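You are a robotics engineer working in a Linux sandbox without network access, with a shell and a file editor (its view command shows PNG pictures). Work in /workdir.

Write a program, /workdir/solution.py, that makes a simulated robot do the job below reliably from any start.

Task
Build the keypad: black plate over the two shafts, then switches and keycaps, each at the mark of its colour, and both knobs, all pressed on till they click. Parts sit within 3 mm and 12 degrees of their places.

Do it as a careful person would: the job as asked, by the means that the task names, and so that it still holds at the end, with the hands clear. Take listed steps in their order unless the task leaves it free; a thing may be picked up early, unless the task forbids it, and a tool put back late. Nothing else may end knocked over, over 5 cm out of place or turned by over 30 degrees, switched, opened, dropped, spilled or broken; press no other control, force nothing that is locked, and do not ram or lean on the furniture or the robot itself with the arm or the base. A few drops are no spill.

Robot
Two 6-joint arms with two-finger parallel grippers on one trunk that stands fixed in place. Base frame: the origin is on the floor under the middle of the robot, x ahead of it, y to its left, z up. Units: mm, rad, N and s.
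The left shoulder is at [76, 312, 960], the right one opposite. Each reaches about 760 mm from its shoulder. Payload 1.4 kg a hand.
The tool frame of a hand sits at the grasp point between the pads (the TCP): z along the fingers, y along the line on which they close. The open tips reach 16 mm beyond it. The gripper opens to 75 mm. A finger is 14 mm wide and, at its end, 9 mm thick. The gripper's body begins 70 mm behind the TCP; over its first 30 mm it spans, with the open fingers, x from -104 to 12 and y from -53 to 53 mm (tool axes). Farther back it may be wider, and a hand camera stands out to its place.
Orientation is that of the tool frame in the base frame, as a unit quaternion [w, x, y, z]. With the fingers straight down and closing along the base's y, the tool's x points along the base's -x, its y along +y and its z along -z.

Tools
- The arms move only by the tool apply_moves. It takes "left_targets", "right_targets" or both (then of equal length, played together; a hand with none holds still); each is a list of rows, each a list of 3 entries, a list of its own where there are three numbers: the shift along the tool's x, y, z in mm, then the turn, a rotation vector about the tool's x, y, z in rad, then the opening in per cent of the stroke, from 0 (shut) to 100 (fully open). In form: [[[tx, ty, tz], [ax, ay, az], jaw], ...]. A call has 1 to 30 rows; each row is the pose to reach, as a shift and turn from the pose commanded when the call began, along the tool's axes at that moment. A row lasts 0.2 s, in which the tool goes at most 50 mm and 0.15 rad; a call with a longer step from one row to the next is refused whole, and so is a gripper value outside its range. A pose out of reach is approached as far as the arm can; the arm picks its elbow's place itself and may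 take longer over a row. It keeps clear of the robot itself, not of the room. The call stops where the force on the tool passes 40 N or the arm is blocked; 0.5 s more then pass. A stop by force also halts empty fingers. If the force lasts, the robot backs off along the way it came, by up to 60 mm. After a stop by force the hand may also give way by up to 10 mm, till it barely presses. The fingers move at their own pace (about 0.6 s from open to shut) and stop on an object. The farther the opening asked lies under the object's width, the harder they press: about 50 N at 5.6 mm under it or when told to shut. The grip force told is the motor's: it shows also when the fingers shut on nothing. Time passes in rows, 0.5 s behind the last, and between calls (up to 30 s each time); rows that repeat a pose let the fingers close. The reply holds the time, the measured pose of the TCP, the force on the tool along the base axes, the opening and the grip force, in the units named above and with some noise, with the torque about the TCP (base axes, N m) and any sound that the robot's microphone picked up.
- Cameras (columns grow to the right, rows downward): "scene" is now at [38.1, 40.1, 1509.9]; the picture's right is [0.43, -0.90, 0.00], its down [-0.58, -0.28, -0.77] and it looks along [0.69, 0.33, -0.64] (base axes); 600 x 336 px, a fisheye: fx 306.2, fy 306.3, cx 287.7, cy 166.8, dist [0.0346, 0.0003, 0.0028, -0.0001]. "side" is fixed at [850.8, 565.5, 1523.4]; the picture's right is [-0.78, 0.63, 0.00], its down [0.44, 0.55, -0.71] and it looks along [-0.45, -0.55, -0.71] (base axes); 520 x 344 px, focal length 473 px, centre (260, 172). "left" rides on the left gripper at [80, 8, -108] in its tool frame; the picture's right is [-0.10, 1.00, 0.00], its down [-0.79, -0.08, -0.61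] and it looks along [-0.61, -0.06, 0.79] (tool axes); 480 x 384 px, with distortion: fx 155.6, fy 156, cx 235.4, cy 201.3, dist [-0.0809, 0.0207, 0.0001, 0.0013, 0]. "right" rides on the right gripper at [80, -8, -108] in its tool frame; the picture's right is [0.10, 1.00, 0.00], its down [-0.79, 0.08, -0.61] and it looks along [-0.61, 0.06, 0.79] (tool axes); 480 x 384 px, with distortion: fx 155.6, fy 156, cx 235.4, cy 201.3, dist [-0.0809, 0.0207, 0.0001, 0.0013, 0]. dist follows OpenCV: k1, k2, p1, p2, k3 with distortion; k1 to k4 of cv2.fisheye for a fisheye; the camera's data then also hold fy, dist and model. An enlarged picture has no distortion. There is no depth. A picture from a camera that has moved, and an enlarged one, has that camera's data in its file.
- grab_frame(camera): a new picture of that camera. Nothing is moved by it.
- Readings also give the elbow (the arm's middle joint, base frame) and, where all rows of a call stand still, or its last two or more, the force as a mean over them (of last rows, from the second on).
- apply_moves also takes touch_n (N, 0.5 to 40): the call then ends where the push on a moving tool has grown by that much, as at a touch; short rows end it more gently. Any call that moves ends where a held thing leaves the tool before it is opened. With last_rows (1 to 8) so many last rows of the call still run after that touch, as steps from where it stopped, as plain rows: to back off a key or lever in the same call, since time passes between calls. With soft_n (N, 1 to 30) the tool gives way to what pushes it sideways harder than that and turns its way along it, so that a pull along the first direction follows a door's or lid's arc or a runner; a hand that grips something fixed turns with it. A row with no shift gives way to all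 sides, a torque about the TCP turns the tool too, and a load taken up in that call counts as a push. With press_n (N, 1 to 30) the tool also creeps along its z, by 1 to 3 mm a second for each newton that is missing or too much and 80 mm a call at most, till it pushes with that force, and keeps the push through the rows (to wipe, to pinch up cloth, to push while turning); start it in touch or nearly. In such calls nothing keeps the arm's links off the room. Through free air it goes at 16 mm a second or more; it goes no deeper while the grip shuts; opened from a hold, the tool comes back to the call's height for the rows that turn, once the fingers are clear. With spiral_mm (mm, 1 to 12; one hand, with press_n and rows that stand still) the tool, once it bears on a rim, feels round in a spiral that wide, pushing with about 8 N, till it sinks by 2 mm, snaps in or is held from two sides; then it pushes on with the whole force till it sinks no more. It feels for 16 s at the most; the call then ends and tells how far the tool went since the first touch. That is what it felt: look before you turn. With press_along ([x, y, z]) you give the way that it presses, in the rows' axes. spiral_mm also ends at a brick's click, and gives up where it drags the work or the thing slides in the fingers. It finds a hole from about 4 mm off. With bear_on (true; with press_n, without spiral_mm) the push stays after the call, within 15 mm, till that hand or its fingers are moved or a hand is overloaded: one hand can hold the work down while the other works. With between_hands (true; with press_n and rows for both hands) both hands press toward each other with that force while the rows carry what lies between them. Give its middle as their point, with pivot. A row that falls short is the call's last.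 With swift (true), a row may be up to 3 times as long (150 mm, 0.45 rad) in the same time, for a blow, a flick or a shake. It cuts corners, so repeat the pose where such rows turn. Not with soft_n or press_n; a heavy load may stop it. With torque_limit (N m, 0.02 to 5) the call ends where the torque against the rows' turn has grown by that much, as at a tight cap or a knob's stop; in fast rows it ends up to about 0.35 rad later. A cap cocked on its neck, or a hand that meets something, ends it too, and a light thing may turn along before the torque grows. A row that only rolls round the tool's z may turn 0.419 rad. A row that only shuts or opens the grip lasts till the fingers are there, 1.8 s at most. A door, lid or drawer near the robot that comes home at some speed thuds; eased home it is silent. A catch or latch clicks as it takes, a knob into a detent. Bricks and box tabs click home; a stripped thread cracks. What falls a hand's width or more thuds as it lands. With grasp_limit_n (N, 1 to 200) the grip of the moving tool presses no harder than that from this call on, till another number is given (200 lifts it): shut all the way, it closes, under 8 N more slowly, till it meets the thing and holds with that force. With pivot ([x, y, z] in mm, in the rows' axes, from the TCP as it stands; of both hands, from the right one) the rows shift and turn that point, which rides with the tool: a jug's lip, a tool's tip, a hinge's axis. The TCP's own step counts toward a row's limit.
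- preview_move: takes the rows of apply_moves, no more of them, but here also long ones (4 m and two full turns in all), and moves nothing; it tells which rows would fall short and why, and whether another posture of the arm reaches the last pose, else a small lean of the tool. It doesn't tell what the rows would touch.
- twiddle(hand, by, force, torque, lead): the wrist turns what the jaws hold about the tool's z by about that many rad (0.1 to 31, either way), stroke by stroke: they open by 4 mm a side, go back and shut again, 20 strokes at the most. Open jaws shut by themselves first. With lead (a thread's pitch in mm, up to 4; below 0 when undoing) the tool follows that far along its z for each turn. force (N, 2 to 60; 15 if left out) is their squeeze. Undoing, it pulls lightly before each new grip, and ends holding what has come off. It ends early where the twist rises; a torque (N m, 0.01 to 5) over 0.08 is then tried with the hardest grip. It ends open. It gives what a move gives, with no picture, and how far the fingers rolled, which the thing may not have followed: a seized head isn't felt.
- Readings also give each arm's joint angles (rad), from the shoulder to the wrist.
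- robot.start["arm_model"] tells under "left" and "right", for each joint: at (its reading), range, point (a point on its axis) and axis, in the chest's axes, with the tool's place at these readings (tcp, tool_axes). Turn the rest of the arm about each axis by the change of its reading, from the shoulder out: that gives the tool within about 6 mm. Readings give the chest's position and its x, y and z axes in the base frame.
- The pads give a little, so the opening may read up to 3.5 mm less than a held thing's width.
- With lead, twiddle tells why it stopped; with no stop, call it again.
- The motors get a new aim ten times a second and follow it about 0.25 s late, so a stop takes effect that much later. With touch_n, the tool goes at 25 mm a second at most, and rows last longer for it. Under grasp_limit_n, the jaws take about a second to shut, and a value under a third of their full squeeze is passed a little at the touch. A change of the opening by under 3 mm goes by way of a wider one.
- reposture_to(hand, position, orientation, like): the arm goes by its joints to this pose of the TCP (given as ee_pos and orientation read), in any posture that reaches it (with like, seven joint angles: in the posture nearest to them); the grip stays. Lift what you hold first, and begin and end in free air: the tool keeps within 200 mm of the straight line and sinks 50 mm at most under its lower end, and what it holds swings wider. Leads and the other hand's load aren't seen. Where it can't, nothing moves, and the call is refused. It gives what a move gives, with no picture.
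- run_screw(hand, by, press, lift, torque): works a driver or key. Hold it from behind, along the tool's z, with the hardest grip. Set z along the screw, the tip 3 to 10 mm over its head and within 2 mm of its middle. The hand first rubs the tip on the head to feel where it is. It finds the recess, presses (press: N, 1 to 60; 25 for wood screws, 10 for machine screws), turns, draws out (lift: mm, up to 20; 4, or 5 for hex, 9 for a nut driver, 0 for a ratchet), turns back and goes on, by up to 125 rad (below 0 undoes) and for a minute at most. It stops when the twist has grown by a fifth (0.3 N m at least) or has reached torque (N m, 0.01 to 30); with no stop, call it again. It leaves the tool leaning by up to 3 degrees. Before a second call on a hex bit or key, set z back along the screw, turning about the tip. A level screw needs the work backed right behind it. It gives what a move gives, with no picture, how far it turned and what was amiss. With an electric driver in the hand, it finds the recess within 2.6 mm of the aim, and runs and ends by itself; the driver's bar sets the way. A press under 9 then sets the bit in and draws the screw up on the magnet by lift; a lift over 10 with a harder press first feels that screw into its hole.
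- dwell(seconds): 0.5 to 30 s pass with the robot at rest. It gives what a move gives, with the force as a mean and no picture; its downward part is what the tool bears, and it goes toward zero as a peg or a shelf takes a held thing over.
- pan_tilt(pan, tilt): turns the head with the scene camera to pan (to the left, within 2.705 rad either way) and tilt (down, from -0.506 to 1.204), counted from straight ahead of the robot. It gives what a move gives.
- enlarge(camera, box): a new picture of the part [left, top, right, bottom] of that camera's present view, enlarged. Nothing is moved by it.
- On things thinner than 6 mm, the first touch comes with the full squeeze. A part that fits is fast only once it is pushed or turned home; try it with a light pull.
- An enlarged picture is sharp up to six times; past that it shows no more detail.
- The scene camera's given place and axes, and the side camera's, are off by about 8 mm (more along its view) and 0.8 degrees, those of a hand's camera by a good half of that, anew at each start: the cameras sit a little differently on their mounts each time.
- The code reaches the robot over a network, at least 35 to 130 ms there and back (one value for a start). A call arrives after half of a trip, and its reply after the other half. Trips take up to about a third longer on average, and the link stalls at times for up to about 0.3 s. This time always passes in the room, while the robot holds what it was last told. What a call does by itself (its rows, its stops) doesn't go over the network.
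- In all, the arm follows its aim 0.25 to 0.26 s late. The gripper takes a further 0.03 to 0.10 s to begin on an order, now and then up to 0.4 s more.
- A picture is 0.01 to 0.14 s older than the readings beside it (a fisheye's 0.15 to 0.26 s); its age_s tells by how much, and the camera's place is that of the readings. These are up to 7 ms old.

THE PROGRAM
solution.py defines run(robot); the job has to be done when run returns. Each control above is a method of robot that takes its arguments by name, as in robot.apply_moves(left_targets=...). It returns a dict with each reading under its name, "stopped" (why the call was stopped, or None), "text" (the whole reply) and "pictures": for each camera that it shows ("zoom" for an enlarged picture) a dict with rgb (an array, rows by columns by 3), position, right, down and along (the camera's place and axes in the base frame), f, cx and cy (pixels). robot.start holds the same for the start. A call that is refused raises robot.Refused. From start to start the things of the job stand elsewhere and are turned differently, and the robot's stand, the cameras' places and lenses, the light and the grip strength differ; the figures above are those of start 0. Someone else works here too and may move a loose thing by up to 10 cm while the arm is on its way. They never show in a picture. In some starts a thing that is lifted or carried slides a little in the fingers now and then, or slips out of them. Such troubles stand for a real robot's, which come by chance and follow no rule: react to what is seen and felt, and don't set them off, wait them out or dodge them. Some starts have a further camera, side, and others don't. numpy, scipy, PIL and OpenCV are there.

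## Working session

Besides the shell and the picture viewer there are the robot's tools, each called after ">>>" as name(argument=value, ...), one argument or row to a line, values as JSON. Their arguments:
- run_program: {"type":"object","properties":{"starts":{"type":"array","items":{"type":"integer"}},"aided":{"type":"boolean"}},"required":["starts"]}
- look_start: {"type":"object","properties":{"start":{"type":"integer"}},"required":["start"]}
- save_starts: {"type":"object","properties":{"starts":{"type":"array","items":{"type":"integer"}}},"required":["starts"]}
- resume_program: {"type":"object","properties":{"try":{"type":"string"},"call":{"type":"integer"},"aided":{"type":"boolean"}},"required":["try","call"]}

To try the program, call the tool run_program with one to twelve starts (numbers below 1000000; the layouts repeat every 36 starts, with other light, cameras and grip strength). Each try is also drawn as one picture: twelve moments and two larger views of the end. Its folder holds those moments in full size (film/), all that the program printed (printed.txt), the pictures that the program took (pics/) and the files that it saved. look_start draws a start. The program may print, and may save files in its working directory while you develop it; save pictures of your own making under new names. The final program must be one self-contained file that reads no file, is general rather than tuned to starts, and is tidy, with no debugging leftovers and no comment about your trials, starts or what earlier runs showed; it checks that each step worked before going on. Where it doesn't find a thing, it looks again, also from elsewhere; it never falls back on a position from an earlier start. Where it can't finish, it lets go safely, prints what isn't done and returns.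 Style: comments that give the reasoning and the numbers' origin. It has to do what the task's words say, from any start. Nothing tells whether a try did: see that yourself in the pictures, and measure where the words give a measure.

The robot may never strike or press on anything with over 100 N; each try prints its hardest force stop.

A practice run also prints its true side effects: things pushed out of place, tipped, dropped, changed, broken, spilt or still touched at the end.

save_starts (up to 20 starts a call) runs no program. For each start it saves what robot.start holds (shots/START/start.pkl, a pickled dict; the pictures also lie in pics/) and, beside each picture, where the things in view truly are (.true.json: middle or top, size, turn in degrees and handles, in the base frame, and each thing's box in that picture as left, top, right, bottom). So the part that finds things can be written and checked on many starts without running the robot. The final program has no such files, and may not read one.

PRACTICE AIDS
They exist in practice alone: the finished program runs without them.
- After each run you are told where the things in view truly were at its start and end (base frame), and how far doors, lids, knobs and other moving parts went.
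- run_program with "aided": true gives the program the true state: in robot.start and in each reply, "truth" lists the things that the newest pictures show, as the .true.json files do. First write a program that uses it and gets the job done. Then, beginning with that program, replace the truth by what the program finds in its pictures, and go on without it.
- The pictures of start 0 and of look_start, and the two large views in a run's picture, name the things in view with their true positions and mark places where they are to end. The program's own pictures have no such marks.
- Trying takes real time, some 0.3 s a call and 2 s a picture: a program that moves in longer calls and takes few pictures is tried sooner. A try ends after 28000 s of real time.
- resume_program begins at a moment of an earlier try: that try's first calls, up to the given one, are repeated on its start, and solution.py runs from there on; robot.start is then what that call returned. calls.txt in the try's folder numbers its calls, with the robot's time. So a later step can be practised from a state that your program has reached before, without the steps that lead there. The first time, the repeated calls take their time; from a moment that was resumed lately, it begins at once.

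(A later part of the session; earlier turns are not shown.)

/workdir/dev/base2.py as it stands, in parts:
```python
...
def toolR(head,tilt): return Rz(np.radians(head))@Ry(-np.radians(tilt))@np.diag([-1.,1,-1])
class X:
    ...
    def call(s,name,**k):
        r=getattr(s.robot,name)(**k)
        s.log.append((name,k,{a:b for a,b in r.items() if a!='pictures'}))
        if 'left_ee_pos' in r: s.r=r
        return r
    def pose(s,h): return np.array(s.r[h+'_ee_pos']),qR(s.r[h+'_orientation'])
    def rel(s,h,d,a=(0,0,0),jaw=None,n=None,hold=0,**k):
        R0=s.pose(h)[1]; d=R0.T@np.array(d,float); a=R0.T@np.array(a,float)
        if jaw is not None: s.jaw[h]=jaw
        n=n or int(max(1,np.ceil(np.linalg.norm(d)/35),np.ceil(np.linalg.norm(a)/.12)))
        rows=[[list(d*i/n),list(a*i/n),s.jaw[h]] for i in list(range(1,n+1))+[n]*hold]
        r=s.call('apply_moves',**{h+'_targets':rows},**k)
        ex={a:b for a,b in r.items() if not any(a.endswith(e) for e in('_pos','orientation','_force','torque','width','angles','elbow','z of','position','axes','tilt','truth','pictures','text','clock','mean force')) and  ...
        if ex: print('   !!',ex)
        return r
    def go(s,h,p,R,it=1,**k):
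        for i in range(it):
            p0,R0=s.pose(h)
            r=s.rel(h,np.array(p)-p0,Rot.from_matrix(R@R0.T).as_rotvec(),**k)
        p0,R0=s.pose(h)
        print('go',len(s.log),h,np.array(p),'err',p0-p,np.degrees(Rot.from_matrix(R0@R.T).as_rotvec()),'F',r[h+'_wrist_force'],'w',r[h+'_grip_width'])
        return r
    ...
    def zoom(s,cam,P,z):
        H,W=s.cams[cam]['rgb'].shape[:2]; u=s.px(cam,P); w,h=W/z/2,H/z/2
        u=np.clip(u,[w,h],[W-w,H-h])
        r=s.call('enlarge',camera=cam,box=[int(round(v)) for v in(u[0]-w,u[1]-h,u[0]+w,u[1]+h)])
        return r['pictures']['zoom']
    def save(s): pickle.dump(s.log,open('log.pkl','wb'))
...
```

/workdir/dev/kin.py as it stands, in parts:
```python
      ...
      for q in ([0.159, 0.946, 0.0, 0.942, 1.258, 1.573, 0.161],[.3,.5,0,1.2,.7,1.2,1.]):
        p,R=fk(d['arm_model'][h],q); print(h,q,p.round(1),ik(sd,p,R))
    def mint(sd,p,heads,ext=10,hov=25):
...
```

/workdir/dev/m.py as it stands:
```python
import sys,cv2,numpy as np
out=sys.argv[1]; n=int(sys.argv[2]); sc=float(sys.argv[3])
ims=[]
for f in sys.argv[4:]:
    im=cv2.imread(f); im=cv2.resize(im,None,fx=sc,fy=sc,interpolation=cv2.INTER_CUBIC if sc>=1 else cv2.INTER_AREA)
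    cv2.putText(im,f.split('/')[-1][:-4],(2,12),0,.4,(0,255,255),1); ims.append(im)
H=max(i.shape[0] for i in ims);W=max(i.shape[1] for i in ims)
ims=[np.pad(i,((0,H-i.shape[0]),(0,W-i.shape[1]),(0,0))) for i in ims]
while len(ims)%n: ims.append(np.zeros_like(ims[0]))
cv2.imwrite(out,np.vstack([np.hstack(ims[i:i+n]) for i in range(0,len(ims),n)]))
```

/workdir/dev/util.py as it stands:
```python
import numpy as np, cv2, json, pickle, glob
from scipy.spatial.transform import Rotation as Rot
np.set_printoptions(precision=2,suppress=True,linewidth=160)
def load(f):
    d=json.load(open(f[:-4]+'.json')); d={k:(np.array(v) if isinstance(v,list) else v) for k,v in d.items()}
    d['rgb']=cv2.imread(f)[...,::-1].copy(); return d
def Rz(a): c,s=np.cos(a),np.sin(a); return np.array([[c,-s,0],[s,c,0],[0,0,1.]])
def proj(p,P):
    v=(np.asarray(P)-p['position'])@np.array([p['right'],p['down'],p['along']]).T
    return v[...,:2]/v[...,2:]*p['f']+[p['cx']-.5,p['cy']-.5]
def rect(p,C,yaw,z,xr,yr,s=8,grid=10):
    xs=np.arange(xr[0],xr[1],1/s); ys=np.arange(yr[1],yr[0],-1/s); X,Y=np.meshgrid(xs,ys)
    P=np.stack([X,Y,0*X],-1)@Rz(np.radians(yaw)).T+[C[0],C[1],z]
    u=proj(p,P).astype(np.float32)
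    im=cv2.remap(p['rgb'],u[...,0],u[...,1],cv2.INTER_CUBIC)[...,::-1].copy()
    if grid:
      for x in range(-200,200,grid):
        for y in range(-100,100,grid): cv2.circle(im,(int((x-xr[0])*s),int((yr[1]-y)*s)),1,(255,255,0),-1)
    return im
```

>>> run_program(
  starts=[3,17,33],
  aided=true,
)

```text
start 3: the program ran to its end; ended at 128 s after 90 calls; force stops 0; side effects: none; picture: runs/006_start3/film.png
truly, at the start (base frame, mm): keypad case middle [427.0, 67.0, 778.0], turned -87.0 degrees; black switch plate middle [291.0, 51.0, 774.0], turned -85.0 degrees; red key switch middle [344.0, 142.0, 771.0], turned 88.0 degrees; yellow key switch middle [445.0, 199.0, 771.0], turned 40.0 degrees; green key switch middle [319.0, 275.0, 771.0], turned 121.0 degrees; blue key switch middle [285.0, 204.0, 771.0], turned 35.0 degrees; red keycap middle [322.0, -87.0, 765.0], turned -130.0 degrees; yellow keycap middle [352.0, 43.0, 765.0], turned -90.0 degrees; green keycap middle [374.0, -137.0, 765.0], turned 15.0 degrees; blue keycap middle [555.0, -138.0, 765.0], turned -58.0 degrees; silver knob middle [492.0, -80.0, 768.0], turned 106.0 degrees; silver knob middle [409.0, -199.0, 768.0], turned 9.0 degrees; plate rest middle [291.0, 51.0, 766.0], turned -85.0 degrees; folded glasses middle [528.0, 70.0, 781.0], turned -86.0 degrees; glasses case middle [580.0, 250.0, 780.0], turned -80.0 degrees; power bank middle [615.0, -30.0, 772.0], turned -90.0 degrees
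truly, at the end (base frame, mm): keypad case middle [427.0, 67.0, 778.0], turned -87.0 degrees; black switch plate middle [291.0, 51.0, 774.0], turned -85.0 degrees; red key switch middle [344.0, 142.0, 771.0], turned 88.0 degrees; yellow key switch middle [445.0, 199.0, 771.0], turned 40.0 degrees; green key switch middle [319.0, 275.0, 771.0], turned 121.0 degrees; blue key switch middle [285.0, 204.0, 771.0], turned 35.0 degrees; red keycap middle [322.0, -87.0, 765.0], turned -130.0 degrees; yellow keycap middle [352.0, 43.0, 765.0], turned -90.0 degrees; green keycap middle [374.0, -137.0, 765.0], turned 15.0 degrees; blue keycap middle [555.0, -138.0, 765.0], turned -58.0 degrees; silver knob middle [492.0, -80.0, 768.0], turned 106.0 degrees; silver knob middle [409.0, -199.0, 768.0], turned 9.0 degrees; folded glasses middle [528.0, 70.0, 781.0], turned -86.0 degrees; plate rest middle [291.0, 51.0, 766.0], turned -85.0 degrees; power bank middle [615.0, -30.0, 772.0], turned -90.0 degrees; glasses case middle [580.0, 250.0, 780.0], turned -80.0 degrees
0.7  122.73 878.33] err [ 1.7  -1.33  4.77] [-0.36 -0.52 -0.8 ] F [0.9, -0.5, 0.7] w 74.9
go 46 left [ 250  450 1000] err [-3.9  1.1 -4.3] [0.18 0.3  0.96] F [-2.7, -5.2, -4.5] w 74.9
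go 47 right [486.17   8.12 880.39] err [ 1.73 -0.12  4.91] [ 0.7  -0.49 -0.24] F [-3.9, -2.8, -0.4] w 75.1
go 49 right [343.65   3.39 859.6 ] err [ 1.85  1.01 -3.1 ] [-0.68  0.14  0.03] F [3.5, 0.8, 0.0] w 75.1
go 51 right [376.29  45.76 889.91] err [-3.79 -2.96  0.79] [0.46 0.42 0.34] F [-2.6, -4.3, -1.4] w 75.1
go 53 right [478.89 -49.56 909.88] err [-1.19  1.46  2.22] [-0.25 -0.42 -0.28] F [-3.5, -1.9, -0.4] w 75.1
go 55 right [413.04 -81.13 866.38] err [ 0.06  0.83 -3.18] [-0.28  0.57  0.  ] F [2.3, 2.0, 0.0] w 75.1
go 57 right [426.82 -85.32 871.55] err [0.28 0.02 0.15] [-0.29  0.01  0.28] F [-0.2, -0.1, -0.5] w 75.1
go 59 right [481.99  70.11 899.  ] err [ 0.21 -2.11  6.8 ] [ 0.91 -0.66  0.08] F [-4.5, -4.9, -1.6] w 75.1
go 61 right [465.84   6.88 843.77] err [-2.44  1.22 -4.67] [-0.74  0.69 -0.29] F [7.6, 4.9, -0.4] w 75.1
go 63 right [427.15  26.28 848.97] err [ 2.95 -1.38  4.33] [ 0.6  -0.76  0.41] F [-2.4, -2.9, 0.4] w 75.1
go 65 right [432.23  -9.24 903.26] err [-0.03  1.54  0.04] [-0.24 -0.04  0.33] F [4.4, 4.4, 0.7] w 75.1
go 67 right [450.26  11.44 913.3 ] err [-0.06 -0.64 -5.2 ] [-0.06  0.68 -0.89] F [1.5, 1.9, -0.7] w 75.1
go 69 right [426.03   1.42 904.11] err [ 2.17 -1.42  5.89] [ 0.24 -0.73 -0.44] F [3.8, 2.5, 0.9] w 75.1
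go 71 right [421.7  -83.15 882.58] err [-2.9   1.55 -4.68] [-0.2   0.8   1.16] F [3.7, 2.4, 0.7] w 75.1
go 73 right [445.95  34.67 910.38] err [ 1.55 -3.57  3.82] [ 0.08 -0.22 -1.08] F [-2.6, -3.2, -0.4] w 75.1
go 75 right [389.78  -8.55 861.72] err [3.12 4.25 1.48] [ 0.25 -1.03  1.22] F [0.1, 0.3, 0.3] w 75.1
go 77 right [392.05 -18.8  889.49] err [-1.25 -2.1  -4.69] [-0.44  1.29 -1.28] F [6.1, 5.0, 0.5] w 75.1
go 79 right [382.45  22.56 846.36] err [-3.05 -2.56  2.94] [ 0.44 -0.17  0.93] F [-6.1, -8.3, -0.9] w 75.1
go 81 right [ 468.41 -100.55  896.98] err [1.59 3.15 1.62] [-0.17 -0.63 -0.47] F [-3.7, -1.1, -0.1] w 75.1
go 83 right [363.89  54.8  897.36] err [-1.59 -0.9  -0.26] [ 0.27  0.59 -0.21] F [-5.1, -6.5, -1.8] w 75.1
go 85 right [416.46 -15.61 897.66] err [-0.26  0.81 -2.76] [-0.49  0.05  0.98] F [1.9, 2.5, -0.9] w 75.1
go 87 right [417.18 -64.85 867.61] err [ 1.62 -0.15  0.19] [-0.15  0.12 -0.74] F [1.9, 2.3, -0.1] w 75.1
go 89 right [447.66  48.09 869.78] err [ 2.74 -0.79  4.72] [ 0.67 -0.28  0.3 ] F [-9.6, -10.7, -1.6] w 75.1

start 17: the program ran to its end; ended at 146 s after 90 calls; force stops 0; side effects: none; picture: runs/006_start17/film.png
truly, at the start (base frame, mm): keypad case middle [473.0, 0.0, 778.0], turned -90.0 degrees; black switch plate middle [336.0, -26.0, 774.0], turned -83.0 degrees; red key switch middle [390.0, 77.0, 771.0], turned 11.0 degrees; yellow key switch middle [540.0, 163.0, 771.0], turned 158.0 degrees; green key switch middle [505.0, 169.0, 771.0], turned -154.0 degrees; blue key switch middle [334.0, 109.0, 771.0], turned -74.0 degrees; red keycap middle [374.0, -153.0, 765.0], turned 179.0 degrees; yellow keycap middle [404.0, -105.0, 765.0], turned -12.0 degrees; green keycap middle [455.0, -196.0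, 765.0], turned 22.0 degrees; blue keycap middle [465.0, -151.0, 765.0], turned 107.0 degrees; silver knob middle [515.0, -210.0, 768.0], turned -23.0 degrees; silver knob middle [536.0, -161.0, 768.0], turned -148.0 degrees; plate rest middle [336.0, -26.0, 766.0], turned -83.0 degrees; folded glasses middle [578.0, 20.0, 781.0], turned -86.0 degrees; glasses case middle [630.0, 200.0, 780.0], turned -80.0 degrees
truly, at the end (base frame, mm): keypad case middle [473.0, 0.0, 778.0], turned -90.0 degrees; black switch plate middle [336.0, -26.0, 774.0], turned -83.0 degrees; red key switch middle [390.0, 77.0, 771.0], turned 11.0 degrees; yellow key switch middle [540.0, 163.0, 771.0], turned 158.0 degrees; green key switch middle [505.0, 169.0, 771.0], turned -154.0 degrees; blue key switch middle [334.0, 109.0, 771.0], turned -74.0 degrees; red keycap middle [374.0, -153.0, 765.0], turned 179.0 degrees; yellow keycap middle [404.0, -105.0, 765.0], turned -12.0 degrees; green keycap middle [455.0, -196.0, 765.0], turned 22.0 degrees; blue keycap middle [465.0, -151.0, 765.0], turned 107.0 degrees; silver knob middle [515.0, -210.0, 768.0], turned -23.0 degrees; silver knob middle [536.0, -161.0, 768.0], turned -148.0 degrees; folded glasses middle [578.0, 20.0, 781.0], turned -86.0 degrees; plate rest middle [336.0, -26.0, 766.0], turned -83.0 degrees; power bank middle [665.0, -80.0, 772.0], turned -90.0 degrees; glasses case middle [630.0, 200.0, 780.0], turned -80.0 degrees
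9.02] err [ 0.65 -3.76  4.18] [-0.04 -0.43 -0.68] F [-5.6, 1.1, -0.5] w 74.8
go 46 left [ 250  450 1000] err [-0.1 -0.6 -1.4] [0.32 0.55 0.17] F [4.6, 1.4, 2.6] w 74.8
go 47 right [350.25 -32.51 869.18] err [-1.05  0.41  1.32] [ 0.67 -0.16  0.12] F [-2.0, -2.9, -1.4] w 75.0
go 49 right [481.19 -94.47 844.87] err [ 0.31 -0.13  2.83] [-0.71 -0.63 -0.32] F [-5.1, -1.6, -0.3] w 75.0
go 51 right [421.4   34.99 909.53] err [ 0.6  -1.09 -2.33] [ 0.12  0.57 -0.12] F [-2.4, -1.6, -0.1] w 75.0
go 53 right [401.32  27.29 866.96] err [-0.72  1.51 -0.96] [-0.06  0.57  0.52] F [3.3, 2.5, 0.4] w 75.0
go 55 right [422.22 -69.07 890.41] err [-0.92  1.07  0.69] [ 0.15 -0.36  0.2 ] F [6.8, 5.8, 2.0] w 75.0
go 57 right [ 494.71 -159.53  889.93] err [-0.41 -2.87  4.17] [ 0.05 -0.55 -0.35] F [-6.4, -0.9, -2.2] w 75.0
go 59 right [429.15  19.94 846.68] err [-0.15 -0.64 -1.58] [-0.24  0.57 -0.59] F [-2.7, -2.6, -0.8] w 75.0
go 61 right [420.82  33.33 892.88] err [-0.62  0.67  0.82] [ 0.39 -0.17  0.97] F [1.0, 0.9, 0.5] w 75.0
go 63 right [333.74   7.21 908.83] err [2.36 0.69 0.87] [-0.21 -0.34 -0.65] F [-2.2, -2.0, -0.5] w 75.0
go 65 right [ 381.09 -108.24  878.32] err [-2.89  2.24 -3.52] [-0.02  0.94  0.81] F [2.0, 1.9, 0.1] w 75.0
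go 67 right [ 474.77 -123.37  863.62] err [ 0.43 -1.63  3.78] [-0.09 -0.76 -0.  ] F [-4.4, -1.2, -0.4] w 75.0
go 69 right [ 338.87 -145.24  860.17] err [ 2.03  1.04 -2.27] [-0.27  0.22 -1.03] F [2.3, 1.8, -0.1] w 75.0
go 71 right [ 508.12 -131.91  916.13] err [-3.12  0.61  2.27] [ 0.81 -0.48  0.88] F [-3.7, -1.7, -0.9] w 75.0
go 73 right [452.33  80.53 909.12] err [ 3.87 -0.73  0.28] [-0.18  0.11 -0.71] F [-5.5, -5.1, -1.9] w 75.0
go 75 right [437.34 -67.63 894.02] err [-0.74  2.63 -3.42] [0.25 0.25 1.18] F [2.2, 1.3, -0.5] w 75.0
go 77 right [474.58 -40.58 916.29] err [-0.48 -1.42 -1.49] [-0.96  0.41 -1.02] F [8.3, 5.3, 1.7] w 75.0
go 79 right [ 384.67 -155.75  913.95] err [ 3.53  0.15 -0.15] [ 0.41 -0.36  0.  ] F [2.6, 0.2, 0.3] w 75.0
go 81 right [427.84 -22.33 880.72] err [-2.04 -2.27  5.18] [ 0.19 -0.15  0.21] F [-5.1, -4.4, -1.5] w 75.0
go 83 right [366.83  49.43 894.94] err [-2.03  0.07 -6.84] [-0.25  0.57  0.33] F [2.2, 2.6, 0.6] w 75.0
go 85 right [449.95 -25.7  849.47] err [1.95 1.   7.33] [-0.02 -1.22  0.28] F [0.4, 0.3, 0.5] w 75.0
go 87 right [350.82  35.32 912.23] err [ 2.48 -0.42 -3.23] [-0.38  0.96 -1.4 ] F [4.9, 5.5, 0.4] w 75.0
go 89 right [457.93 -31.7  872.09] err [-1.23  4.9   1.81] [ 0.65 -0.27  0.93] F [-7.6, -4.2, -0.1] w 75.0

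start 33: the program ran to its end; ended at 121 s after 90 calls; force stops 0; side effects: none; picture: runs/006_start33/film.png
truly, at the start (base frame, mm): keypad case middle [446.0, -8.0, 778.0], turned -92.0 degrees; black switch plate middle [339.0, -37.0, 774.0], turned -92.0 degrees; red key switch middle [514.0, 151.0, 771.0], turned -110.0 degrees; yellow key switch middle [492.0, 199.0, 771.0], turned -85.0 degrees; green key switch middle [415.0, 125.0, 771.0], turned 51.0 degrees; blue key switch middle [315.0, 87.0, 771.0], turned -39.0 degrees; red keycap middle [322.0, -224.0, 765.0], turned -10.0 degrees; yellow keycap middle [412.0, -180.0, 765.0], turned -57.0 degrees; green keycap middle [314.0, -169.0, 765.0], turned -4.0 degrees; blue keycap middle [356.0, -300.0, 765.0], turned 151.0 degrees; silver knob middle [538.0, -153.0, 768.0], turned 161.0 degrees; silver knob middle [444.0, -230.0, 768.0], turned -62.0 degrees; plate rest middle [339.0, -37.0, 766.0], turned -92.0 degrees; folded glasses middle [578.0, 20.0, 781.0], turned -86.0 degrees; green stylus middle [535.0, -700.0, 830.0], turned -90.0 degrees; round holder middle [535.0, -700.0, 780.0], turned -90.0 degrees
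truly, at the end (base frame, mm): keypad case middle [446.0, -8.0, 778.0], turned -92.0 degrees; black switch plate middle [339.0, -37.0, 774.0], turned -92.0 degrees; red key switch middle [514.0, 151.0, 771.0], turned -110.0 degrees; yellow key switch middle [492.0, 199.0, 771.0], turned -85.0 degrees; green key switch middle [415.0, 125.0, 771.0], turned 51.0 degrees; blue key switch middle [315.0, 87.0, 771.0], turned -39.0 degrees; red keycap middle [322.0, -224.0, 765.0], turned -10.0 degrees; yellow keycap middle [412.0, -180.0, 765.0], turned -57.0 degrees; green keycap middle [314.0, -169.0, 765.0], turned -4.0 degrees; blue keycap middle [356.0, -300.0, 765.0], turned 151.0 degrees; silver knob middle [538.0, -153.0, 768.0], turned 161.0 degrees; silver knob middle [444.0, -230.0, 768.0], turned -62.0 degrees; folded glasses middle [578.0, 20.0, 781.0], turned -86.0 degrees; plate rest middle [339.0, -37.0, 766.0], turned -92.0 degrees; power bank middle [665.0, -80.0, 772.0], turned -90.0 degrees; glasses case middle [630.0, 200.0, 780.0], turned -80.0 degrees
5.75] err [0.37 2.85 1.75] [0.17 0.1  0.89] F [-4.4, 3.9, -1.6] w 74.7
go 46 left [ 250  450 1000] err [ 1.5 -1.6 -2.7] [ 0.08  0.08 -0.45] F [-1.3, -3.4, -4.5] w 74.7
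go 47 right [314.77  32.59 862.05] err [ 1.43 -4.19 -0.85] [-0.32 -0.04 -0.68] F [-1.7, -1.9, 0.2] w 75.0
go 49 right [370.15  37.18 860.82] err [2.05 3.52 5.58] [ 0.85 -0.15 -0.06] F [-1.0, -1.8, -0.2] w 75.0
go 51 right [319.52 -14.23 886.84] err [ 0.88  1.53 -5.34] [-1.07 -0.08  1.  ] F [2.3, 2.7, 0.7] w 75.0
go 53 right [389.28 -20.28 917.21] err [-2.38 -0.82  1.89] [0.78 0.08 0.3 ] F [-2.3, -0.8, -0.7] w 75.0
go 55 right [ 477.48 -128.59  889.18] err [-0.88 -2.11  1.32] [-0.46 -0.24 -0.96] F [-3.7, -0.2, -0.6] w 75.0
go 57 right [379.52  67.57 875.66] err [-1.22 -1.57  1.94] [0.28 0.22 0.67] F [-3.9, -4.6, -1.5] w 75.0
go 59 right [ 498.45 -128.38  902.74] err [-1.75  1.28 -0.14] [-0.4  -0.18 -0.24] F [-0.4, -0.8, 0.1] w 75.0
go 61 right [476.17 -38.   845.45] err [ 1.13 -3.6   1.35] [-0.08  0.33 -0.85] F [-1.1, -0.8, -0.2] w 75.0
go 63 right [329.93 -43.77 903.21] err [ -2.63  -2.53 -14.31] [-0.1   0.69  1.05] F [-0.7, -2.6, -3.2] w 75.0
go 65 right [468.09  35.09 869.24] err [-0.59  1.51 13.96] [ 0.21 -0.43 -0.58] F [-3.7, -3.1, -1.3] w 75.0
go 67 right [ 445.98 -107.84  906.89] err [ 6.92  1.14 -2.99] [-0.12 -0.63 -0.41] F [9.0, 4.6, 1.5] w 75.0
go 69 right [311.75 -52.48 878.96] err [-1.95 -3.12  1.14] [-0.05  0.48 -0.22] F [2.4, 0.6, -0.1] w 75.0
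go 71 right [395.92 -78.41 866.34] err [-1.22  3.11  2.96] [ 0.54 -0.05  1.01] F [-2.3, -1.4, 0.3] w 75.0
go 73 right [434.44 -62.07 857.07] err [-0.64 -1.13 -2.67] [-0.55  0.26 -0.66] F [1.1, 1.2, -0.2] w 75.0
go 75 right [ 450.74 -158.28  898.04] err [2.36 2.28 0.46] [ 0.51 -0.7   1.09] F [1.0, 0.6, -0.5] w 75.0
go 77 right [453.72 -51.22 910.05] err [-1.12 -3.88  1.45] [-0.21  0.13 -0.27] F [-5.0, -3.8, -2.0] w 75.0
go 79 right [417.29 -94.9  876.27] err [-0.09  3.5  -1.57] [0.09 0.56 0.27] F [3.9, 2.9, 0.4] w 75.0
go 81 right [ 429.72 -168.23  892.93] err [ 1.08 -0.77 -0.73] [-0.44 -0.14 -0.98] F [2.1, 1.5, 0.3] w 75.0
go 83 right [352.24  28.41 915.07] err [-1.44 -2.41  2.93] [ 0.52 -0.19  0.55] F [-2.4, -1.8, 0.1] w 75.0
go 85 right [489.79  94.55 856.66] err [-2.59 -1.55 -2.06] [-1.16  0.62 -0.43] F [5.2, 5.2, 1.9] w 75.0
go 87 right [ 472.3  -105.3   870.13] err [ 4.5   2.6  -3.83] [ 1.11 -0.85  0.83] F [3.1, 2.0, 0.7] w 75.0
go 89 right [451.65  22.3  904.84] err [ 0.95 -2.8   4.26] [-0.01 -0.17 -1.35] F [-4.1, -2.8, -1.0] w 75.0
```

```bash
cd /workdir/dev; cat > t2.py <<'E'
from util import *
from scipy.optimize import least_squares
from scipy.ndimage import map_coordinates
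import sys
def hsv(rgb):
    h=cv2.cvtColor(cv2.GaussianBlur(rgb.astype(np.float32)/255,(0,0),.8),cv2.COLOR_RGB2HSV); return h[...,0],h[...,1],h[...,2]
def masks(rgb):
    H,S,V=hsv(rgb)
    return [((H<11)|(H>345))&(S>.5)&(V>.15),(H>37)&(H<60)&(S>.55)&(V>.25),(H>85)&(H<160)&(S>.38)&(V>.15),(H>200)&(H<250)&(S>.3)&(V>.12)]
def loops(s):
    pitch,mw,mh,my,sw,sy=s
    L=[]
    for i in range(4):
        x=(i-1.5)*pitch
        L+=[(x,my,mw,mh,-1),(x,sy,sw,sw,-1)]
    return L+[(0,0,196,66,1)]
def samples(s):
    P=[];N=[];pol=[];ids=[]
    for k,(x,y,w,h,p) in enumerate(loops(s)):
        n=24 if p>0 else 5
        t=((np.arange(n)+.5)/n-.5)*.9
        for sg in(-1,1):
            P+=[[x+a*w,y+sg*h/2,0] for a in t]+[[x+sg*w/2,y+a*h,0] for a in t]; N+=[[0,sg,0]]*n+[[sg,0,0]]*n; pol+=[p]*2*n; ids+=[k]*2*n
    return np.array(P),np.array(N,float),np.array(pol),np.array(ids)
S0=[28,20,14,-23,14.8,7]
def pj(p,v,P):
    c=P@Rot.from_rotvec(v[:3]).as_matrix().T+v[3:]
    return c[:,:2]/c[:,2:]*p['f']+[p['cx']-.5,p['cy']-.5]
def measure(p,v,s,k):
    P,N,pol,ids=samples(s); u=pj(p,v,P); T=np.cross(N,[0,0,1.]); t=pj(p,v,P+T*.1)-u; t/=np.linalg.norm(t,axis=1)[:,None]
    n=t[:,::-1]*[1,-1]; n*=np.sign(((pj(p,v,P+N*.1)-u)*n).sum(1))[:,None]
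    o=np.arange(-k-1,k+1.01,.25); g=cv2.GaussianBlur(p['rgb'].astype(np.float32).min(2)*.5+p['rgb'].mean(2).astype(np.float32)*.5,(0,0),.7)
    pr=0
    for a in(-1.5,0,1.5):
        q=u[:,None]+n[:,None]*o[None,:,None]+t[:,None]*a
        pr=pr+map_coordinates(g,[q[...,1],q[...,0]],order=3,mode='nearest')/3
    d=(pr[:,:-8]-pr[:,8:])*pol[:,None]; j=d.argmax(1); ok=(j>0)&(j<d.shape[1]-1)&(d.max(1)>12)&(u>4).all(1)&(u<[476,380]).all(1)
    j=j.clip(1,d.shape[1]-2); i=np.arange(len(j)); a,b,c=d[i,j-1],d[i,j],d[i,j+1]
    off=o[4:-4][j]+.25*.5*(a-c)/np.minimum(a-2*b+c,-1e-6)
    return u+n*off[:,None],n,ok
def find(p):
    ms=masks(p['rgb']); Hh,Ss,Vv=hsv(p['rgb']); pts=[]
    for m in ms:
        n,lab,st,cen=cv2.connectedComponentsWithStats(m.astype(np.uint8)); best=None
        for i in range(1,n):
            if st[i,4]<60: continue
            b=(lab==i).astype(np.uint8); ring=(cv2.dilate(b,np.ones((9,9)))>0)&~(cv2.dilate(b,np.ones((5,5)))>0)
            if (Ss[ring]<.4).mean()>.8 and Vv[ring].mean()>.3 and (best is None or st[i,4]*Vv[b>0].mean()>best[0]):
                c=max(cv2.findContours(b,0,1)[0],key=len); best=(st[i,4]*Vv[b>0].mean(),cv2.approxPolyN(c,4).reshape(4,2).astype(float))
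        if best is None: return None
        pts.append(best[1])
    ax=pts[3].mean(0)-pts[0].mean(0); ax/=np.linalg.norm(ax); up=np.array([ax[1],-ax[0]])
    O=[];U=[]
    for i,q in enumerate(pts):
        o=np.argsort((q-q.mean(0))@up)
        for sy,pair in((-1,o[:2]),(1,o[2:])):
            pair=pair[np.argsort(q[pair]@ax)]
            for sx,j in zip((-1,1),pair): O.append([(i-1.5)*28+sx*10,-23+sy*7,0]);U.append(q[j])
    K=np.array([[p['f'],0,p['cx']-.5],[0,p['f'],p['cy']-.5],[0,0,1]])
    ok,r,t=cv2.solvePnP(np.array(O,float),np.array(U),K,None,flags=cv2.SOLVEPNP_SQPNP)
    v=np.r_[r.ravel(),t.ravel()]; P,N,pol,ids=samples(S0)
    for k,sel in((3,(ids<8)&(ids%2==0)),(4,ids<8),(5,ids>=0),(2.5,ids>=0),(2,ids>=0)):
        q,n,ok=measure(p,v,S0,k); ok&=sel
        r=least_squares(lambda v:((pj(p,v,P)-q)*n).sum(1)[ok],v,loss='cauchy',f_scale=.4); v=r.x
    return v,q,n,ok,np.median(abs(r.fun))
if __name__=='__main__':
  out={}
  for run in sys.argv[1:]:
    D=[]
    for f in sorted(glob.glob(f'../runs/{run}/pics/*zoom.png')):
        p=load(f); r=find(p)
        if r is None or r[3].sum()<150 or r[4]>.3: continue
        D.append((f,p)+r)
    def res(x):
        P=samples(x[:6])[0]
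        return np.concatenate([((pj(d[1],x[6+6*i:12+6*i],P)-d[3])*d[4]).sum(1)[d[5]] for i,d in enumerate(D[:14])])
    r=least_squares(res,np.r_[S0,np.concatenate([d[2] for d in D[:14]])],loss='cauchy',f_scale=.3)
    print(run,len(D),r.x[:6],np.median(abs(r.fun)))
    out[run]=[(d[0],{k:v for k,v in d[1].items() if k!='rgb'},d[2]) for d in D]
  pickle.dump(out,open('poses.pkl','wb'))
E
time python3 t2.py 006_start3 006_start17 006_start33; head -3 ../runs/006_start3/calls.txt; ls ../runs/006_start3/pics/*zoom.png | head -30 | xargs -n1 basename | tr '\n' ' '
```

```text
006_start3 35 [ 28.01  19.84  13.35 -21.91  14.54   6.94] 0.08234910119740366
006_start17 32 [ 28.04  20.04  13.6  -21.91  14.89   6.93] 0.0925989914057403
006_start33 35 [ 28.03  19.98  13.47 -21.91  14.76   6.93] 0.0956898027836853
1 2.8 s apply_moves
2 4.7 s apply_moves
3 4.8 s enlarge
003_zoom.png 006_zoom.png 008_zoom.png 011_zoom.png 013_zoom.png 015_zoom.png 018_zoom.png 020_zoom.png 023_zoom.png 025_zoom.png 027_zoom.png 030_zoom.png 032_zoom.png 034_zoom.png 037_zoom.png 039_zoom.png 042_zoom.png 044_zoom.png 046_zoom.png 049_zoom.png 051_zoom.png 053_zoom.png 057_zoom.png 060_zoom.png 062_zoom.png 065_zoom.png 067_zoom.png 069_zoom.png 072_zoom.png 074_zoom.png 
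numpy/_core/fromnumeric.py:3860: RuntimeWarning: Mean of empty slice.
  return _methods._mean(a, axis=axis, dtype=dtype,
numpy/_core/_methods.py:144: RuntimeWarning: invalid value encountered in scalar divide
  ret = ret.dtype.type(ret / rcount)

real	0m47.259s
user	0m52.326s
sys	0m1.564s
```

```bash
cd /workdir/dev; cat > t3.py <<'E'
from util import *
from kin import fk,ik
from scipy.optimize import least_squares
D=pickle.load(open('poses.pkl','rb'))
def T(R,t): M=np.eye(4);M[:3,:3]=R;M[:3,3]=t;return M
def E(v): return T(Rot.from_rotvec(v[:3]).as_matrix(),v[3:])
def qR(q): return Rot.from_quat([q[1],q[2],q[3],q[0]]).as_matrix()
def chain(m,q):
    R=np.eye(3);t=np.array([0,0,960.]);A=[];P=[]
    for a,p,q0,qq in zip(m['axis'],m['point'],m['at'],q):
        a=np.array(a);p=np.array(p)
        if not a.any(): continue
        a=a/np.linalg.norm(a);A.append(R@a);P.append(R@p+t)
        Q=Rot.from_rotvec(a*(qq-q0)).as_matrix(); t=t+R@(p-Q@p);R=R@Q
    return np.array(A),np.array(P)
for run,L in D.items():
    log=pickle.load(open(f'../runs/{run}/log.pkl','rb')); st=pickle.load(open(f'../runs/{run}/start.pkl','rb'))
    c=[t for t in st['truth'] if t['name']=='keypad case'][0]
    Tc=T(Rz(np.radians(c['yaw'])),c['centre'][:2]+[776])
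    files=sorted(glob.glob(f'../runs/{run}/pics/*zoom.png')); idx=[i for i,l in enumerate(log) if l[0]=='enlarge']
    for h in('left','right'):
        rows=[]
        for f,p,v in L:
            i=idx[files.index(f)]
            if log[i][1]['camera']!=h: continue
            r=log[i-1][2]; q=np.array(r[h+'_joint angles']); qp=np.array(log[i-3][2].get(h+'_joint angles',q))
            Rr=Rot.from_matrix(np.array([p['right'],p['down'],p['along']]).T).as_matrix()
            read=T(Rr,p['position']); true=Tc@np.linalg.inv(E(v))
            rows.append((q,read,true,chain(st['arm_model'][h],q),np.sign(q-qp),T(qR(r[h+'_orientation']),r[h+'_ee_pos'])))
        print(run,h,len(rows))
        e=np.array([np.r_[np.degrees(Rot.from_matrix(t[:3,:3]@r[:3,:3].T).as_rotvec()),(t@np.linalg.inv(r)@tool)[:3,3]-tool[:3,3]] for q,r,t,_,_,tool in rows])
        print('  raw mean',e.mean(0),'sd',e.std(0))
        for mode in(0,1,2):
            def res(x,full=False):
                out=[]
                for q,r,t,(A,P),sg,tool in rows:
                    dq=x[:6].copy()
                    if mode>0:
                        com=tool[:3,3]-140*tool[:3,2]-40*tool[:3,0]
                        tau=np.array([np.cross(com-P[j],[0,0,-1.])@A[j] for j in range(6)])/300
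                        dq=dq+tau*x[15:21]
                    if mode>1: dq=dq+np.delete(sg,2)*x[21:27]
                    M=np.eye(4)
                    for j in range(6):
                        Q=Rot.from_rotvec(A[j]*dq[j]).as_matrix(); M=M@T(Q,P[j]-Q@P[j])
                    pr=M@r@E(x[6:12]); tt=T(np.eye(3),Tc[:3,3])@E([0,0,x[12],x[13],x[14],0])@T(np.eye(3),-Tc[:3,3])@t
                    out.append(np.r_[np.degrees(Rot.from_matrix(tt[:3,:3]@pr[:3,:3].T).as_rotvec()),((tt@[0,0,150,1])-(pr@[0,0,150,1]))[:3]])
                out=np.array(out)
                if full: return out
                return np.r_[(out*[3,3,3,1,1,1]).ravel(),x[:6]/.05,x[6:9]/.005,x[9:12]/4,x[12]/.005,x[13:15]/.3,x[15:]/.05]
            x=least_squares(res,np.zeros(27),loss='soft_l1').x; o=res(x,True)
            print('  m',mode,'res',o.std(0),'dq',np.degrees(x[:6]),'cam',np.degrees(x[6:9]),x[9:12], ('\n        g '+str(np.degrees(x[15:21]))+' bl '+str(np.degrees(x[21:]))) if mode else '')
E
python3 t3.py
```

```text
006_start3 left 19
  raw mean [ 0.88  0.61 -0.98 -3.48  5.16  1.65] sd [0.55 0.81 0.24 3.26 3.46 2.33]
  m 0 res [0.34 0.54 0.22 0.93 1.41 1.55] dq [-0.45  0.68  0.06  0.15 -0.33 -1.4 ] cam [-0.01  0.38  0.25] [ 0.03  2.01 -8.79] 
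  m 1 res [0.36 0.52 0.22 0.89 1.33 1.53] dq [-0.43  0.73 -1.31  0.34 -0.36 -1.38] cam [0.01 0.44 0.27] [ 0.12  0.91 -8.04] 
        g [-0.   -0.07  1.27  1.78 -0.94 -0.01] bl [0. 0. 0. 0. 0. 0.]
  m 2 res [0.36 0.54 0.14 0.93 0.92 1.49] dq [-0.42  0.54 -1.36  0.26 -0.32 -1.29] cam [-0.02  0.4   0.25] [ 0.43  1.81 -8.38] 
        g [-0.    0.14  1.45  0.61 -0.09 -0.01] bl [-0.14 -0.03  0.07  0.   -0.07  0.01]
006_start3 right 16
  raw mean [-2.61  2.31 -1.41 -0.91 -7.33 -6.94] sd [0.41 0.56 0.19 2.33 2.51 2.25]
  m 0 res [0.2  0.35 0.18 1.48 1.32 1.27] dq [-0.89  1.82 -2.    3.54  0.57  0.35] cam [ 0.11 -0.17 -0.2 ] [4.77 1.04 1.13] 
  m 1 res [0.26 0.34 0.18 1.34 1.25 0.72] dq [-0.9   3.15 -3.86  3.66  0.55  0.28] cam [ 0.05 -0.18 -0.21] [4.61 0.58 1.36] 
        g [-0.   -0.85  1.76  0.63 -0.93  0.  ] bl [0. 0. 0. 0. 0. 0.]
  m 2 res [0.23 0.33 0.12 1.13 0.74 0.73] dq [-0.82  3.17 -3.57  3.21  0.65  0.53] cam [ 0.08 -0.23 -0.21] [ 4.1   2.39 -0.06] 
        g [-0.   -0.8   1.82  0.4  -0.14  0.02] bl [-0.15 -0.06 -0.04  0.    0.07 -0.04]
006_start17 left 15
  raw mean [ 3.78  0.3   2.53 -3.92 13.05 -7.12] sd [0.56 1.16 0.43 4.86 5.7  2.96]
  m 0 res [0.26 0.4  0.17 1.49 2.08 2.05] dq [0.46 0.88 0.3  1.41 3.8  2.39] cam [-0.06 -0.21 -0.23] [ 3.45 -3.59 -7.48] 
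  m 1 res [0.26 0.52 0.17 1.57 2.34 1.66] dq [ 0.32  3.46 -0.98  1.56  3.83  2.37] cam [-0.1  -0.25 -0.27] [ 3.61 -2.77 -8.18] 
        g [ 0.   -1.3   0.52  0.94 -0.67  0.02] bl [0. 0. 0. 0. 0. 0.]
  m 2 res [0.26 0.52 0.2  1.62 1.28 1.62] dq [ 0.34  3.27 -0.89  1.74  3.8   2.38] cam [-0.01 -0.2  -0.22] [ 3.07 -3.19 -7.67] 
        g [ 0.   -1.2   0.29 -0.18 -0.52  0.03] bl [-0.23  0.02  0.07  0.07  0.09 -0.  ]
006_start17 right 17
  raw mean [-0.69  1.81 -1.2   1.85 -5.73 -7.79] sd [0.47 0.58 0.22 1.85 2.42 0.9 ]
  m 0 res [0.21 0.41 0.19 1.09 1.44 0.82] dq [-0.83  0.62 -0.23  1.2  -0.26  0.78] cam [0.47 0.11 0.09] [-0.19 -0.85  4.06] 
  m 1 res [0.25 0.41 0.19 0.96 1.44 0.62] dq [-0.87  1.48 -1.08  1.22 -0.32  0.69] cam [0.43 0.05 0.05] [-0.36 -0.85  4.16] 
        g [ 0.   -0.48  0.62  1.96 -0.94 -0.  ] bl [0. 0. 0. 0. 0. 0.]
  m 2 res [0.24 0.42 0.15 0.85 1.06 0.64] dq [-0.82  1.64 -0.88  1.04 -0.32  0.83] cam [0.39 0.01 0.02] [-0.32  0.36  3.37] 
        g [-0.   -0.5   0.55  1.33 -0.09  0.01] bl [-0.15 -0.05 -0.05 -0.04 -0.03  0.05]
006_start33 left 18
  raw mean [-0.4  -5.61 -1.5  -4.78 -7.83  2.53] sd [0.57 0.63 0.34 2.87 2.26 1.68]
  m 0 res [0.2  0.42 0.19 1.22 1.05 1.81] dq [ 1.54 -2.05  2.96 -5.37  1.98 -2.31] cam [-0.16  0.1   0.12] [-1.19 -4.12 -2.53] 
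  m 1 res [0.31 0.3  0.19 1.43 1.3  0.88] dq [ 1.94 -6.64  5.04 -5.53  2.04 -2.22] cam [-0.11  0.08  0.11] [-1.28 -6.31 -1.36] 
        g [ 0.    2.35 -0.69 -1.42  0.74  0.01] bl [0. 0. 0. 0. 0. 0.]
  m 2 res [0.31 0.3  0.17 1.52 1.18 0.84] dq [ 1.91 -6.93  4.34 -5.44  2.06 -2.31] cam [-0.1   0.02  0.06] [-1.49 -6.9  -1.01] 
        g [ 0.    2.51  0.   -1.05  0.71  0.  ] bl [-0.    0.05  0.11  0.01  0.02 -0.08]
006_start33 right 17
  raw mean [ 3.52 -3.59 -0.15 -6.95  9.92 -7.73] sd [0.51 0.75 0.34 2.44 3.11 3.21]
  m 0 res [0.3  0.41 0.28 1.01 1.55 1.52] dq [-0.07  0.02  0.39 -5.28 -0.59  0.26] cam [0.09 0.21 0.19] [ -1.71 -10.21   1.41] 
  m 1 res [0.32 0.38 0.28 1.32 1.96 1.38] dq [ 0.33 -3.56  2.29 -5.51 -0.49  0.49] cam [0.17 0.18 0.18] [ -1.85 -12.24   3.76] 
        g [ 0.    1.55 -0.41  0.2   2.85 -0.01] bl [0. 0. 0. 0. 0. 0.]
  m 2 res [0.3  0.37 0.24 1.32 1.72 1.27] dq [ 0.3  -3.49  2.9  -5.46 -0.43  0.39] cam [0.1  0.25 0.22] [ -1.75 -12.59   4.51] 
        g [-0.    1.42 -1.05  1.25  1.14 -0.01] bl [-0.04 -0.01 -0.12 -0.02 -0.18 -0.04]
```

```bash
cd /workdir; sed -i "s/        print('go',len/        s.say('go',len/; s/if ex: print('   !!',ex)/if ex: s.say('   !!',ex)/" dev/base.py; cat >> dev/base.py <<'E'
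    def say(s,*a): print(*a,file=open('log.txt','a'))
E
cat dev/base.py dev/kin.py | sed '/^def truth/,$d' | grep -v "^def toolR(head,tilt): return Rz(head)" > dev/base2.py; cat dev/base2.py > solution.py; cat >> solution.py <<'E'
def run(robot):
    x=X(robot)
    C=np.array(x.T['keypad case']['centre'])
    x.go('right',[250,-450,1000],toolR(0,20))
    for name,views in (('yellow key switch',((40,0),(40,30),(-50,15),(-5,25),(-50,35))),('yellow keycap',((0,0),(0,30),(-90,15),(-45,25),(-90,35))),('silver knob',((-50,20),(-50,35)))):
        P=np.array(x.T[name]['centre'])
        for hd,tl in views:
            x.go('left',P+[0,0,70],toolR(hd,tl))
            x.go('left',P+[0,0,32],toolR(hd,tl),it=2,hold=1)
            x.zoom('left',P,6)
            x.rel('left',[0,0,40])
    for j in (100,60,30,0):
        x.rel('left',[0,0,0],jaw=j,hold=4)
        p,R=x.pose('left'); x.zoom('left',p+R@[0,0,10],4 if j>50 else 6)
    # dip repeatability
    h='left'
    def dip(d,mode):
        p,R=x.pose(h); d=np.array(d,float)
        e=p-[60,300,0]; e[2]=0; e/=np.linalg.norm(e); n=np.array([-e[1],e[0],0]); up=np.array([0,0,1.])
        if mode==0: W=[(d,0),(d,0)]
        if mode==1: W=[(d+up*8,0),(d+up*8,0),(d+up*5,0),(d+up*2.5,0),(d,0),(d,0)]
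        if mode==2: W=[(d+up*8+n*4,1),(d+up*8+n*4,1),(d+up*5+n*2,.5),(d+up*2.5+n*.5,.1),(d,0),(d,0)]
        if mode==3: W=[(d+(up*5+n*3+e*2)*k,k) for k in(1,-.8,.64,-.5,.4,-.3,.2,-.1,0,0)]
        rows=[[list(R.T@w),list(R.T@(e+up+n*.5)*.015*k),x.jaw[h]] for w,k in W]
        x.call('apply_moves',left_targets=rows)
    rng=np.random.default_rng(0)
    for pos,hd,tl in((C+[0,0,70],0,20),([560,130,850],0,28)):
      x.go(h,pos,toolR(hd,tl),it=2)
      for mode in range(4):
        E=[];F=[]
        for k in range(3):
            tgt=np.array(pos)+rng.normal(0,2,3); e=[]
            for it in range(3):
                dip(tgt-x.pose(h)[0],mode); e.append(x.pose(h)[0]-tgt)
            p=x.pose(h)[0]; x.rel(h,[0,0,-5],n=4); f=x.pose(h)[0]-p
            x.say('mode',mode,*e,'descent',f)
    x.save()
E
```

```text
(no output)
```

>>> run_program(
  starts=[3],
  aided=true,
)

```text
start 3: the program ran to its end; ended at 255 s after 169 calls; force stops 0; side effects: none; picture: runs/007_start3/film.png
truly, at the start (base frame, mm): keypad case middle [427.0, 67.0, 778.0], turned -87.0 degrees; black switch plate middle [291.0, 51.0, 774.0], turned -85.0 degrees; red key switch middle [344.0, 142.0, 771.0], turned 88.0 degrees; yellow key switch middle [445.0, 199.0, 771.0], turned 40.0 degrees; green key switch middle [319.0, 275.0, 771.0], turned 121.0 degrees; blue key switch middle [285.0, 204.0, 771.0], turned 35.0 degrees; red keycap middle [322.0, -87.0, 765.0], turned -130.0 degrees; yellow keycap middle [352.0, 43.0, 765.0], turned -90.0 degrees; green keycap middle [374.0, -137.0, 765.0], turned 15.0 degrees; blue keycap middle [555.0, -138.0, 765.0], turned -58.0 degrees; silver knob middle [492.0, -80.0, 768.0], turned 106.0 degrees; silver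 knob middle [409.0, -199.0, 768.0], turned 9.0 degrees; plate rest middle [291.0, 51.0, 766.0], turned -85.0 degrees; folded glasses middle [528.0, 70.0, 781.0], turned -86.0 degrees; glasses case middle [580.0, 250.0, 780.0], turned -80.0 degrees; power bank middle [615.0, -30.0, 772.0], turned -90.0 degrees
truly, at the end (base frame, mm): keypad case middle [427.0, 67.0, 778.0], turned -87.0 degrees; black switch plate middle [291.0, 51.0, 774.0], turned -85.0 degrees; red key switch middle [344.0, 142.0, 771.0], turned 88.0 degrees; yellow key switch middle [445.0, 199.0, 771.0], turned 40.0 degrees; green key switch middle [319.0, 275.0, 771.0], turned 121.0 degrees; blue key switch middle [285.0, 204.0, 771.0], turned 35.0 degrees; red keycap middle [322.0, -87.0, 765.0], turned -130.0 degrees; yellow keycap middle [352.0, 43.0, 765.0], turned -90.0 degrees; green keycap middle [374.0, -137.0, 765.0], turned 15.0 degrees; blue keycap middle [555.0, -138.0, 765.0], turned -58.0 degrees; silver knob middle [492.0, -80.0, 768.0], turned 106.0 degrees; silver knob middle [409.0, -199.0, 768.0], turned 9.0 degrees; folded glasses middle [528.0, 70.0, 781.0], turned -86.0 degrees; glasses case middle [580.0, 250.0, 780.0], turned -80.0 degrees; power bank middle [615.0, -30.0, 772.0], turned -90.0 degrees; sponge middle [730.0, 320.0, 776.0]
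```

```bash
cd /workdir; grep -E "mode|!!" runs/007_start3/log.txt | cut -c1-200; p=runs/007_start3/pics; python3 dev/m.py dev/a.png 4 1 $(ls $p/*zoom.png)
```

```text
   !! {'left hand out of reach, approached as far as the arm can': "row 7 (row 7: the arm can't take that pose from this posture; short by 10.0 mm and 0.035 rad)"}
   !! {'left hand out of reach, approached as far as the arm can': "row 2 (row 2: the arm can't take that pose from this posture; short by 21.0 mm and 0.035 rad)"}
   !! {'left hand out of reach, approached as far as the arm can': "row 1 (row 1: the arm can't take that pose from this posture; short by 15.0 mm and 0.0 rad)"}
   !! {'left hand out of reach, approached as far as the arm can': "row 1 (row 1: the arm can't take that pose from this posture; short by 10.0 mm and 0.0 rad)"}
mode 0 [ 1.95 -1.14  5.32] [ 1.05 -0.34  1.52] [-0.25 -0.34 -0.68] descent [ 0.1  0.5 -4.6]
mode 0 [-1.31  1.47 -4.22] [ 1.09 -0.23  0.88] [ 1.09 -0.23  0.88] descent [-0.8 -0.9 -2.5]
mode 0 [-1.61 -1.09 -0.99] [-0.51  0.31 -1.09] [ 0.69  0.81 -0.89] descent [ 0.7 -0.3 -2.1]
mode 1 [ 1.33  1.15 -1.08] [-0.67 -0.05 -0.68] [-0.17  0.45 -0.68] descent [-0.5 -0.6 -2.8]
mode 1 [ 0.65 -0.66 -1.31] [-0.65  0.54 -0.81] [ 0.65 -0.16  2.59] descent [ 0.5 -1.4 -4.7]
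mode 1 [-1.04  1.29 -1.87] [ 0.46 -0.51  1.43] [ 0.16 -0.21  0.13] descent [ 0.3 -0.1 -4.2]
mode 2 [-0.82  1.31 -4.04] [ 1.58 -0.49  3.06] [-0.12  0.61 -1.24] descent [-0.8  0.5 -3.4]
mode 2 [0.37 0.63 1.1 ] [ 0.47 -0.77 -0.8 ] [-0.53  0.13 -2.3 ] descent [ 0.9 -0.9 -3.2]
mode 2 [-1.11  0.71 -2.81] [-1.61  0.21 -1.41] [ 1.59 -0.79  3.69] descent [ 0.1 -0.1 -3.6]
mode 3 [-1.76  1.12 -5.94] [ 0.64 -0.68  0.96] [-0.26  0.62  0.96] descent [ 1.5 -1.3 -1.2]
mode 3 [-0.88  1.02 -4.38] [-0.18  0.52 -0.88] [ 0.62 -1.08  1.82] descent [ 0.2  0.5 -2.3]
mode 3 [-0.78 -1.13 -2.71] [-0.48  1.07 -2.21] [ 0.52 -0.13  2.49] descent [ 1.3  0.  -2.3]
mode 0 [-0.19  1.96 -4.37] [-1.79  0.56 -2.97] [ 2.21 -0.14  4.43] descent [ 1.  -0.1 -1. ]
mode 0 [-1.69  1.22 -0.93] [ 0.61 -0.38 -0.43] [ 0.61 -0.38 -0.43] descent [ 1.1 -0.5 -1.1]
mode 0 [-3.59 -0.06 -9.63] [ 0.61 -0.56  1.27] [ 0.91 -0.66  1.57] descent [ 0.5  0.7 -2.6]
mode 1 [-0.47  0.08  0.08] [ 0.93 -0.42  2.28] [-1.17  0.28 -2.12] descent [ 1.5 -0.3 -1.9]
mode 1 [-0.6  -0.33  1.59] [-0.   -0.53 -1.61] [0.5  0.77 0.79] descent [ 0.3  0.1 -5. ]
mode 1 [-0.48  1.81 -6.31] [-0.28 -0.29  1.69] [-0.08 -0.29  0.39] descent [ 0.1 -0.6 -1.9]
mode 2 [ 0.18  0.31 -2.16] [-1.72  0.71 -2.66] [0.58 0.01 1.34] descent [ 1.9 -1.  -0.9]
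mode 2 [0.41 0.77 0.02] [-1.29  0.27 -2.88] [1.31 0.17 2.62] descent [ 0.   0.1 -3.6]
mode 2 [-1.53  0.54 -7.38] [ 0.37 -0.36  1.72] [ 0.17 -0.26  1.82] descent [ 0.  -0.2 -3.9]
mode 3 [-0.61 -1.76 -3.78] [-1.11  0.44 -0.88] [ 0.79 -0.46  1.92] descent [ 1.1 -0.2 -0.2]
mode 3 [-1.07  0.76 -3.37] [ 0.03  0.06 -1.77] [ 0.13 -0.44  1.73] descent [ 0.7 -0.5 -1.6]
mode 3 [-1.29  2.2  -6.67] [ 0.41 -0.6   0.33] [-0.69  0.2   0.93] descent [ 1.9 -0.8 -0.1]
```

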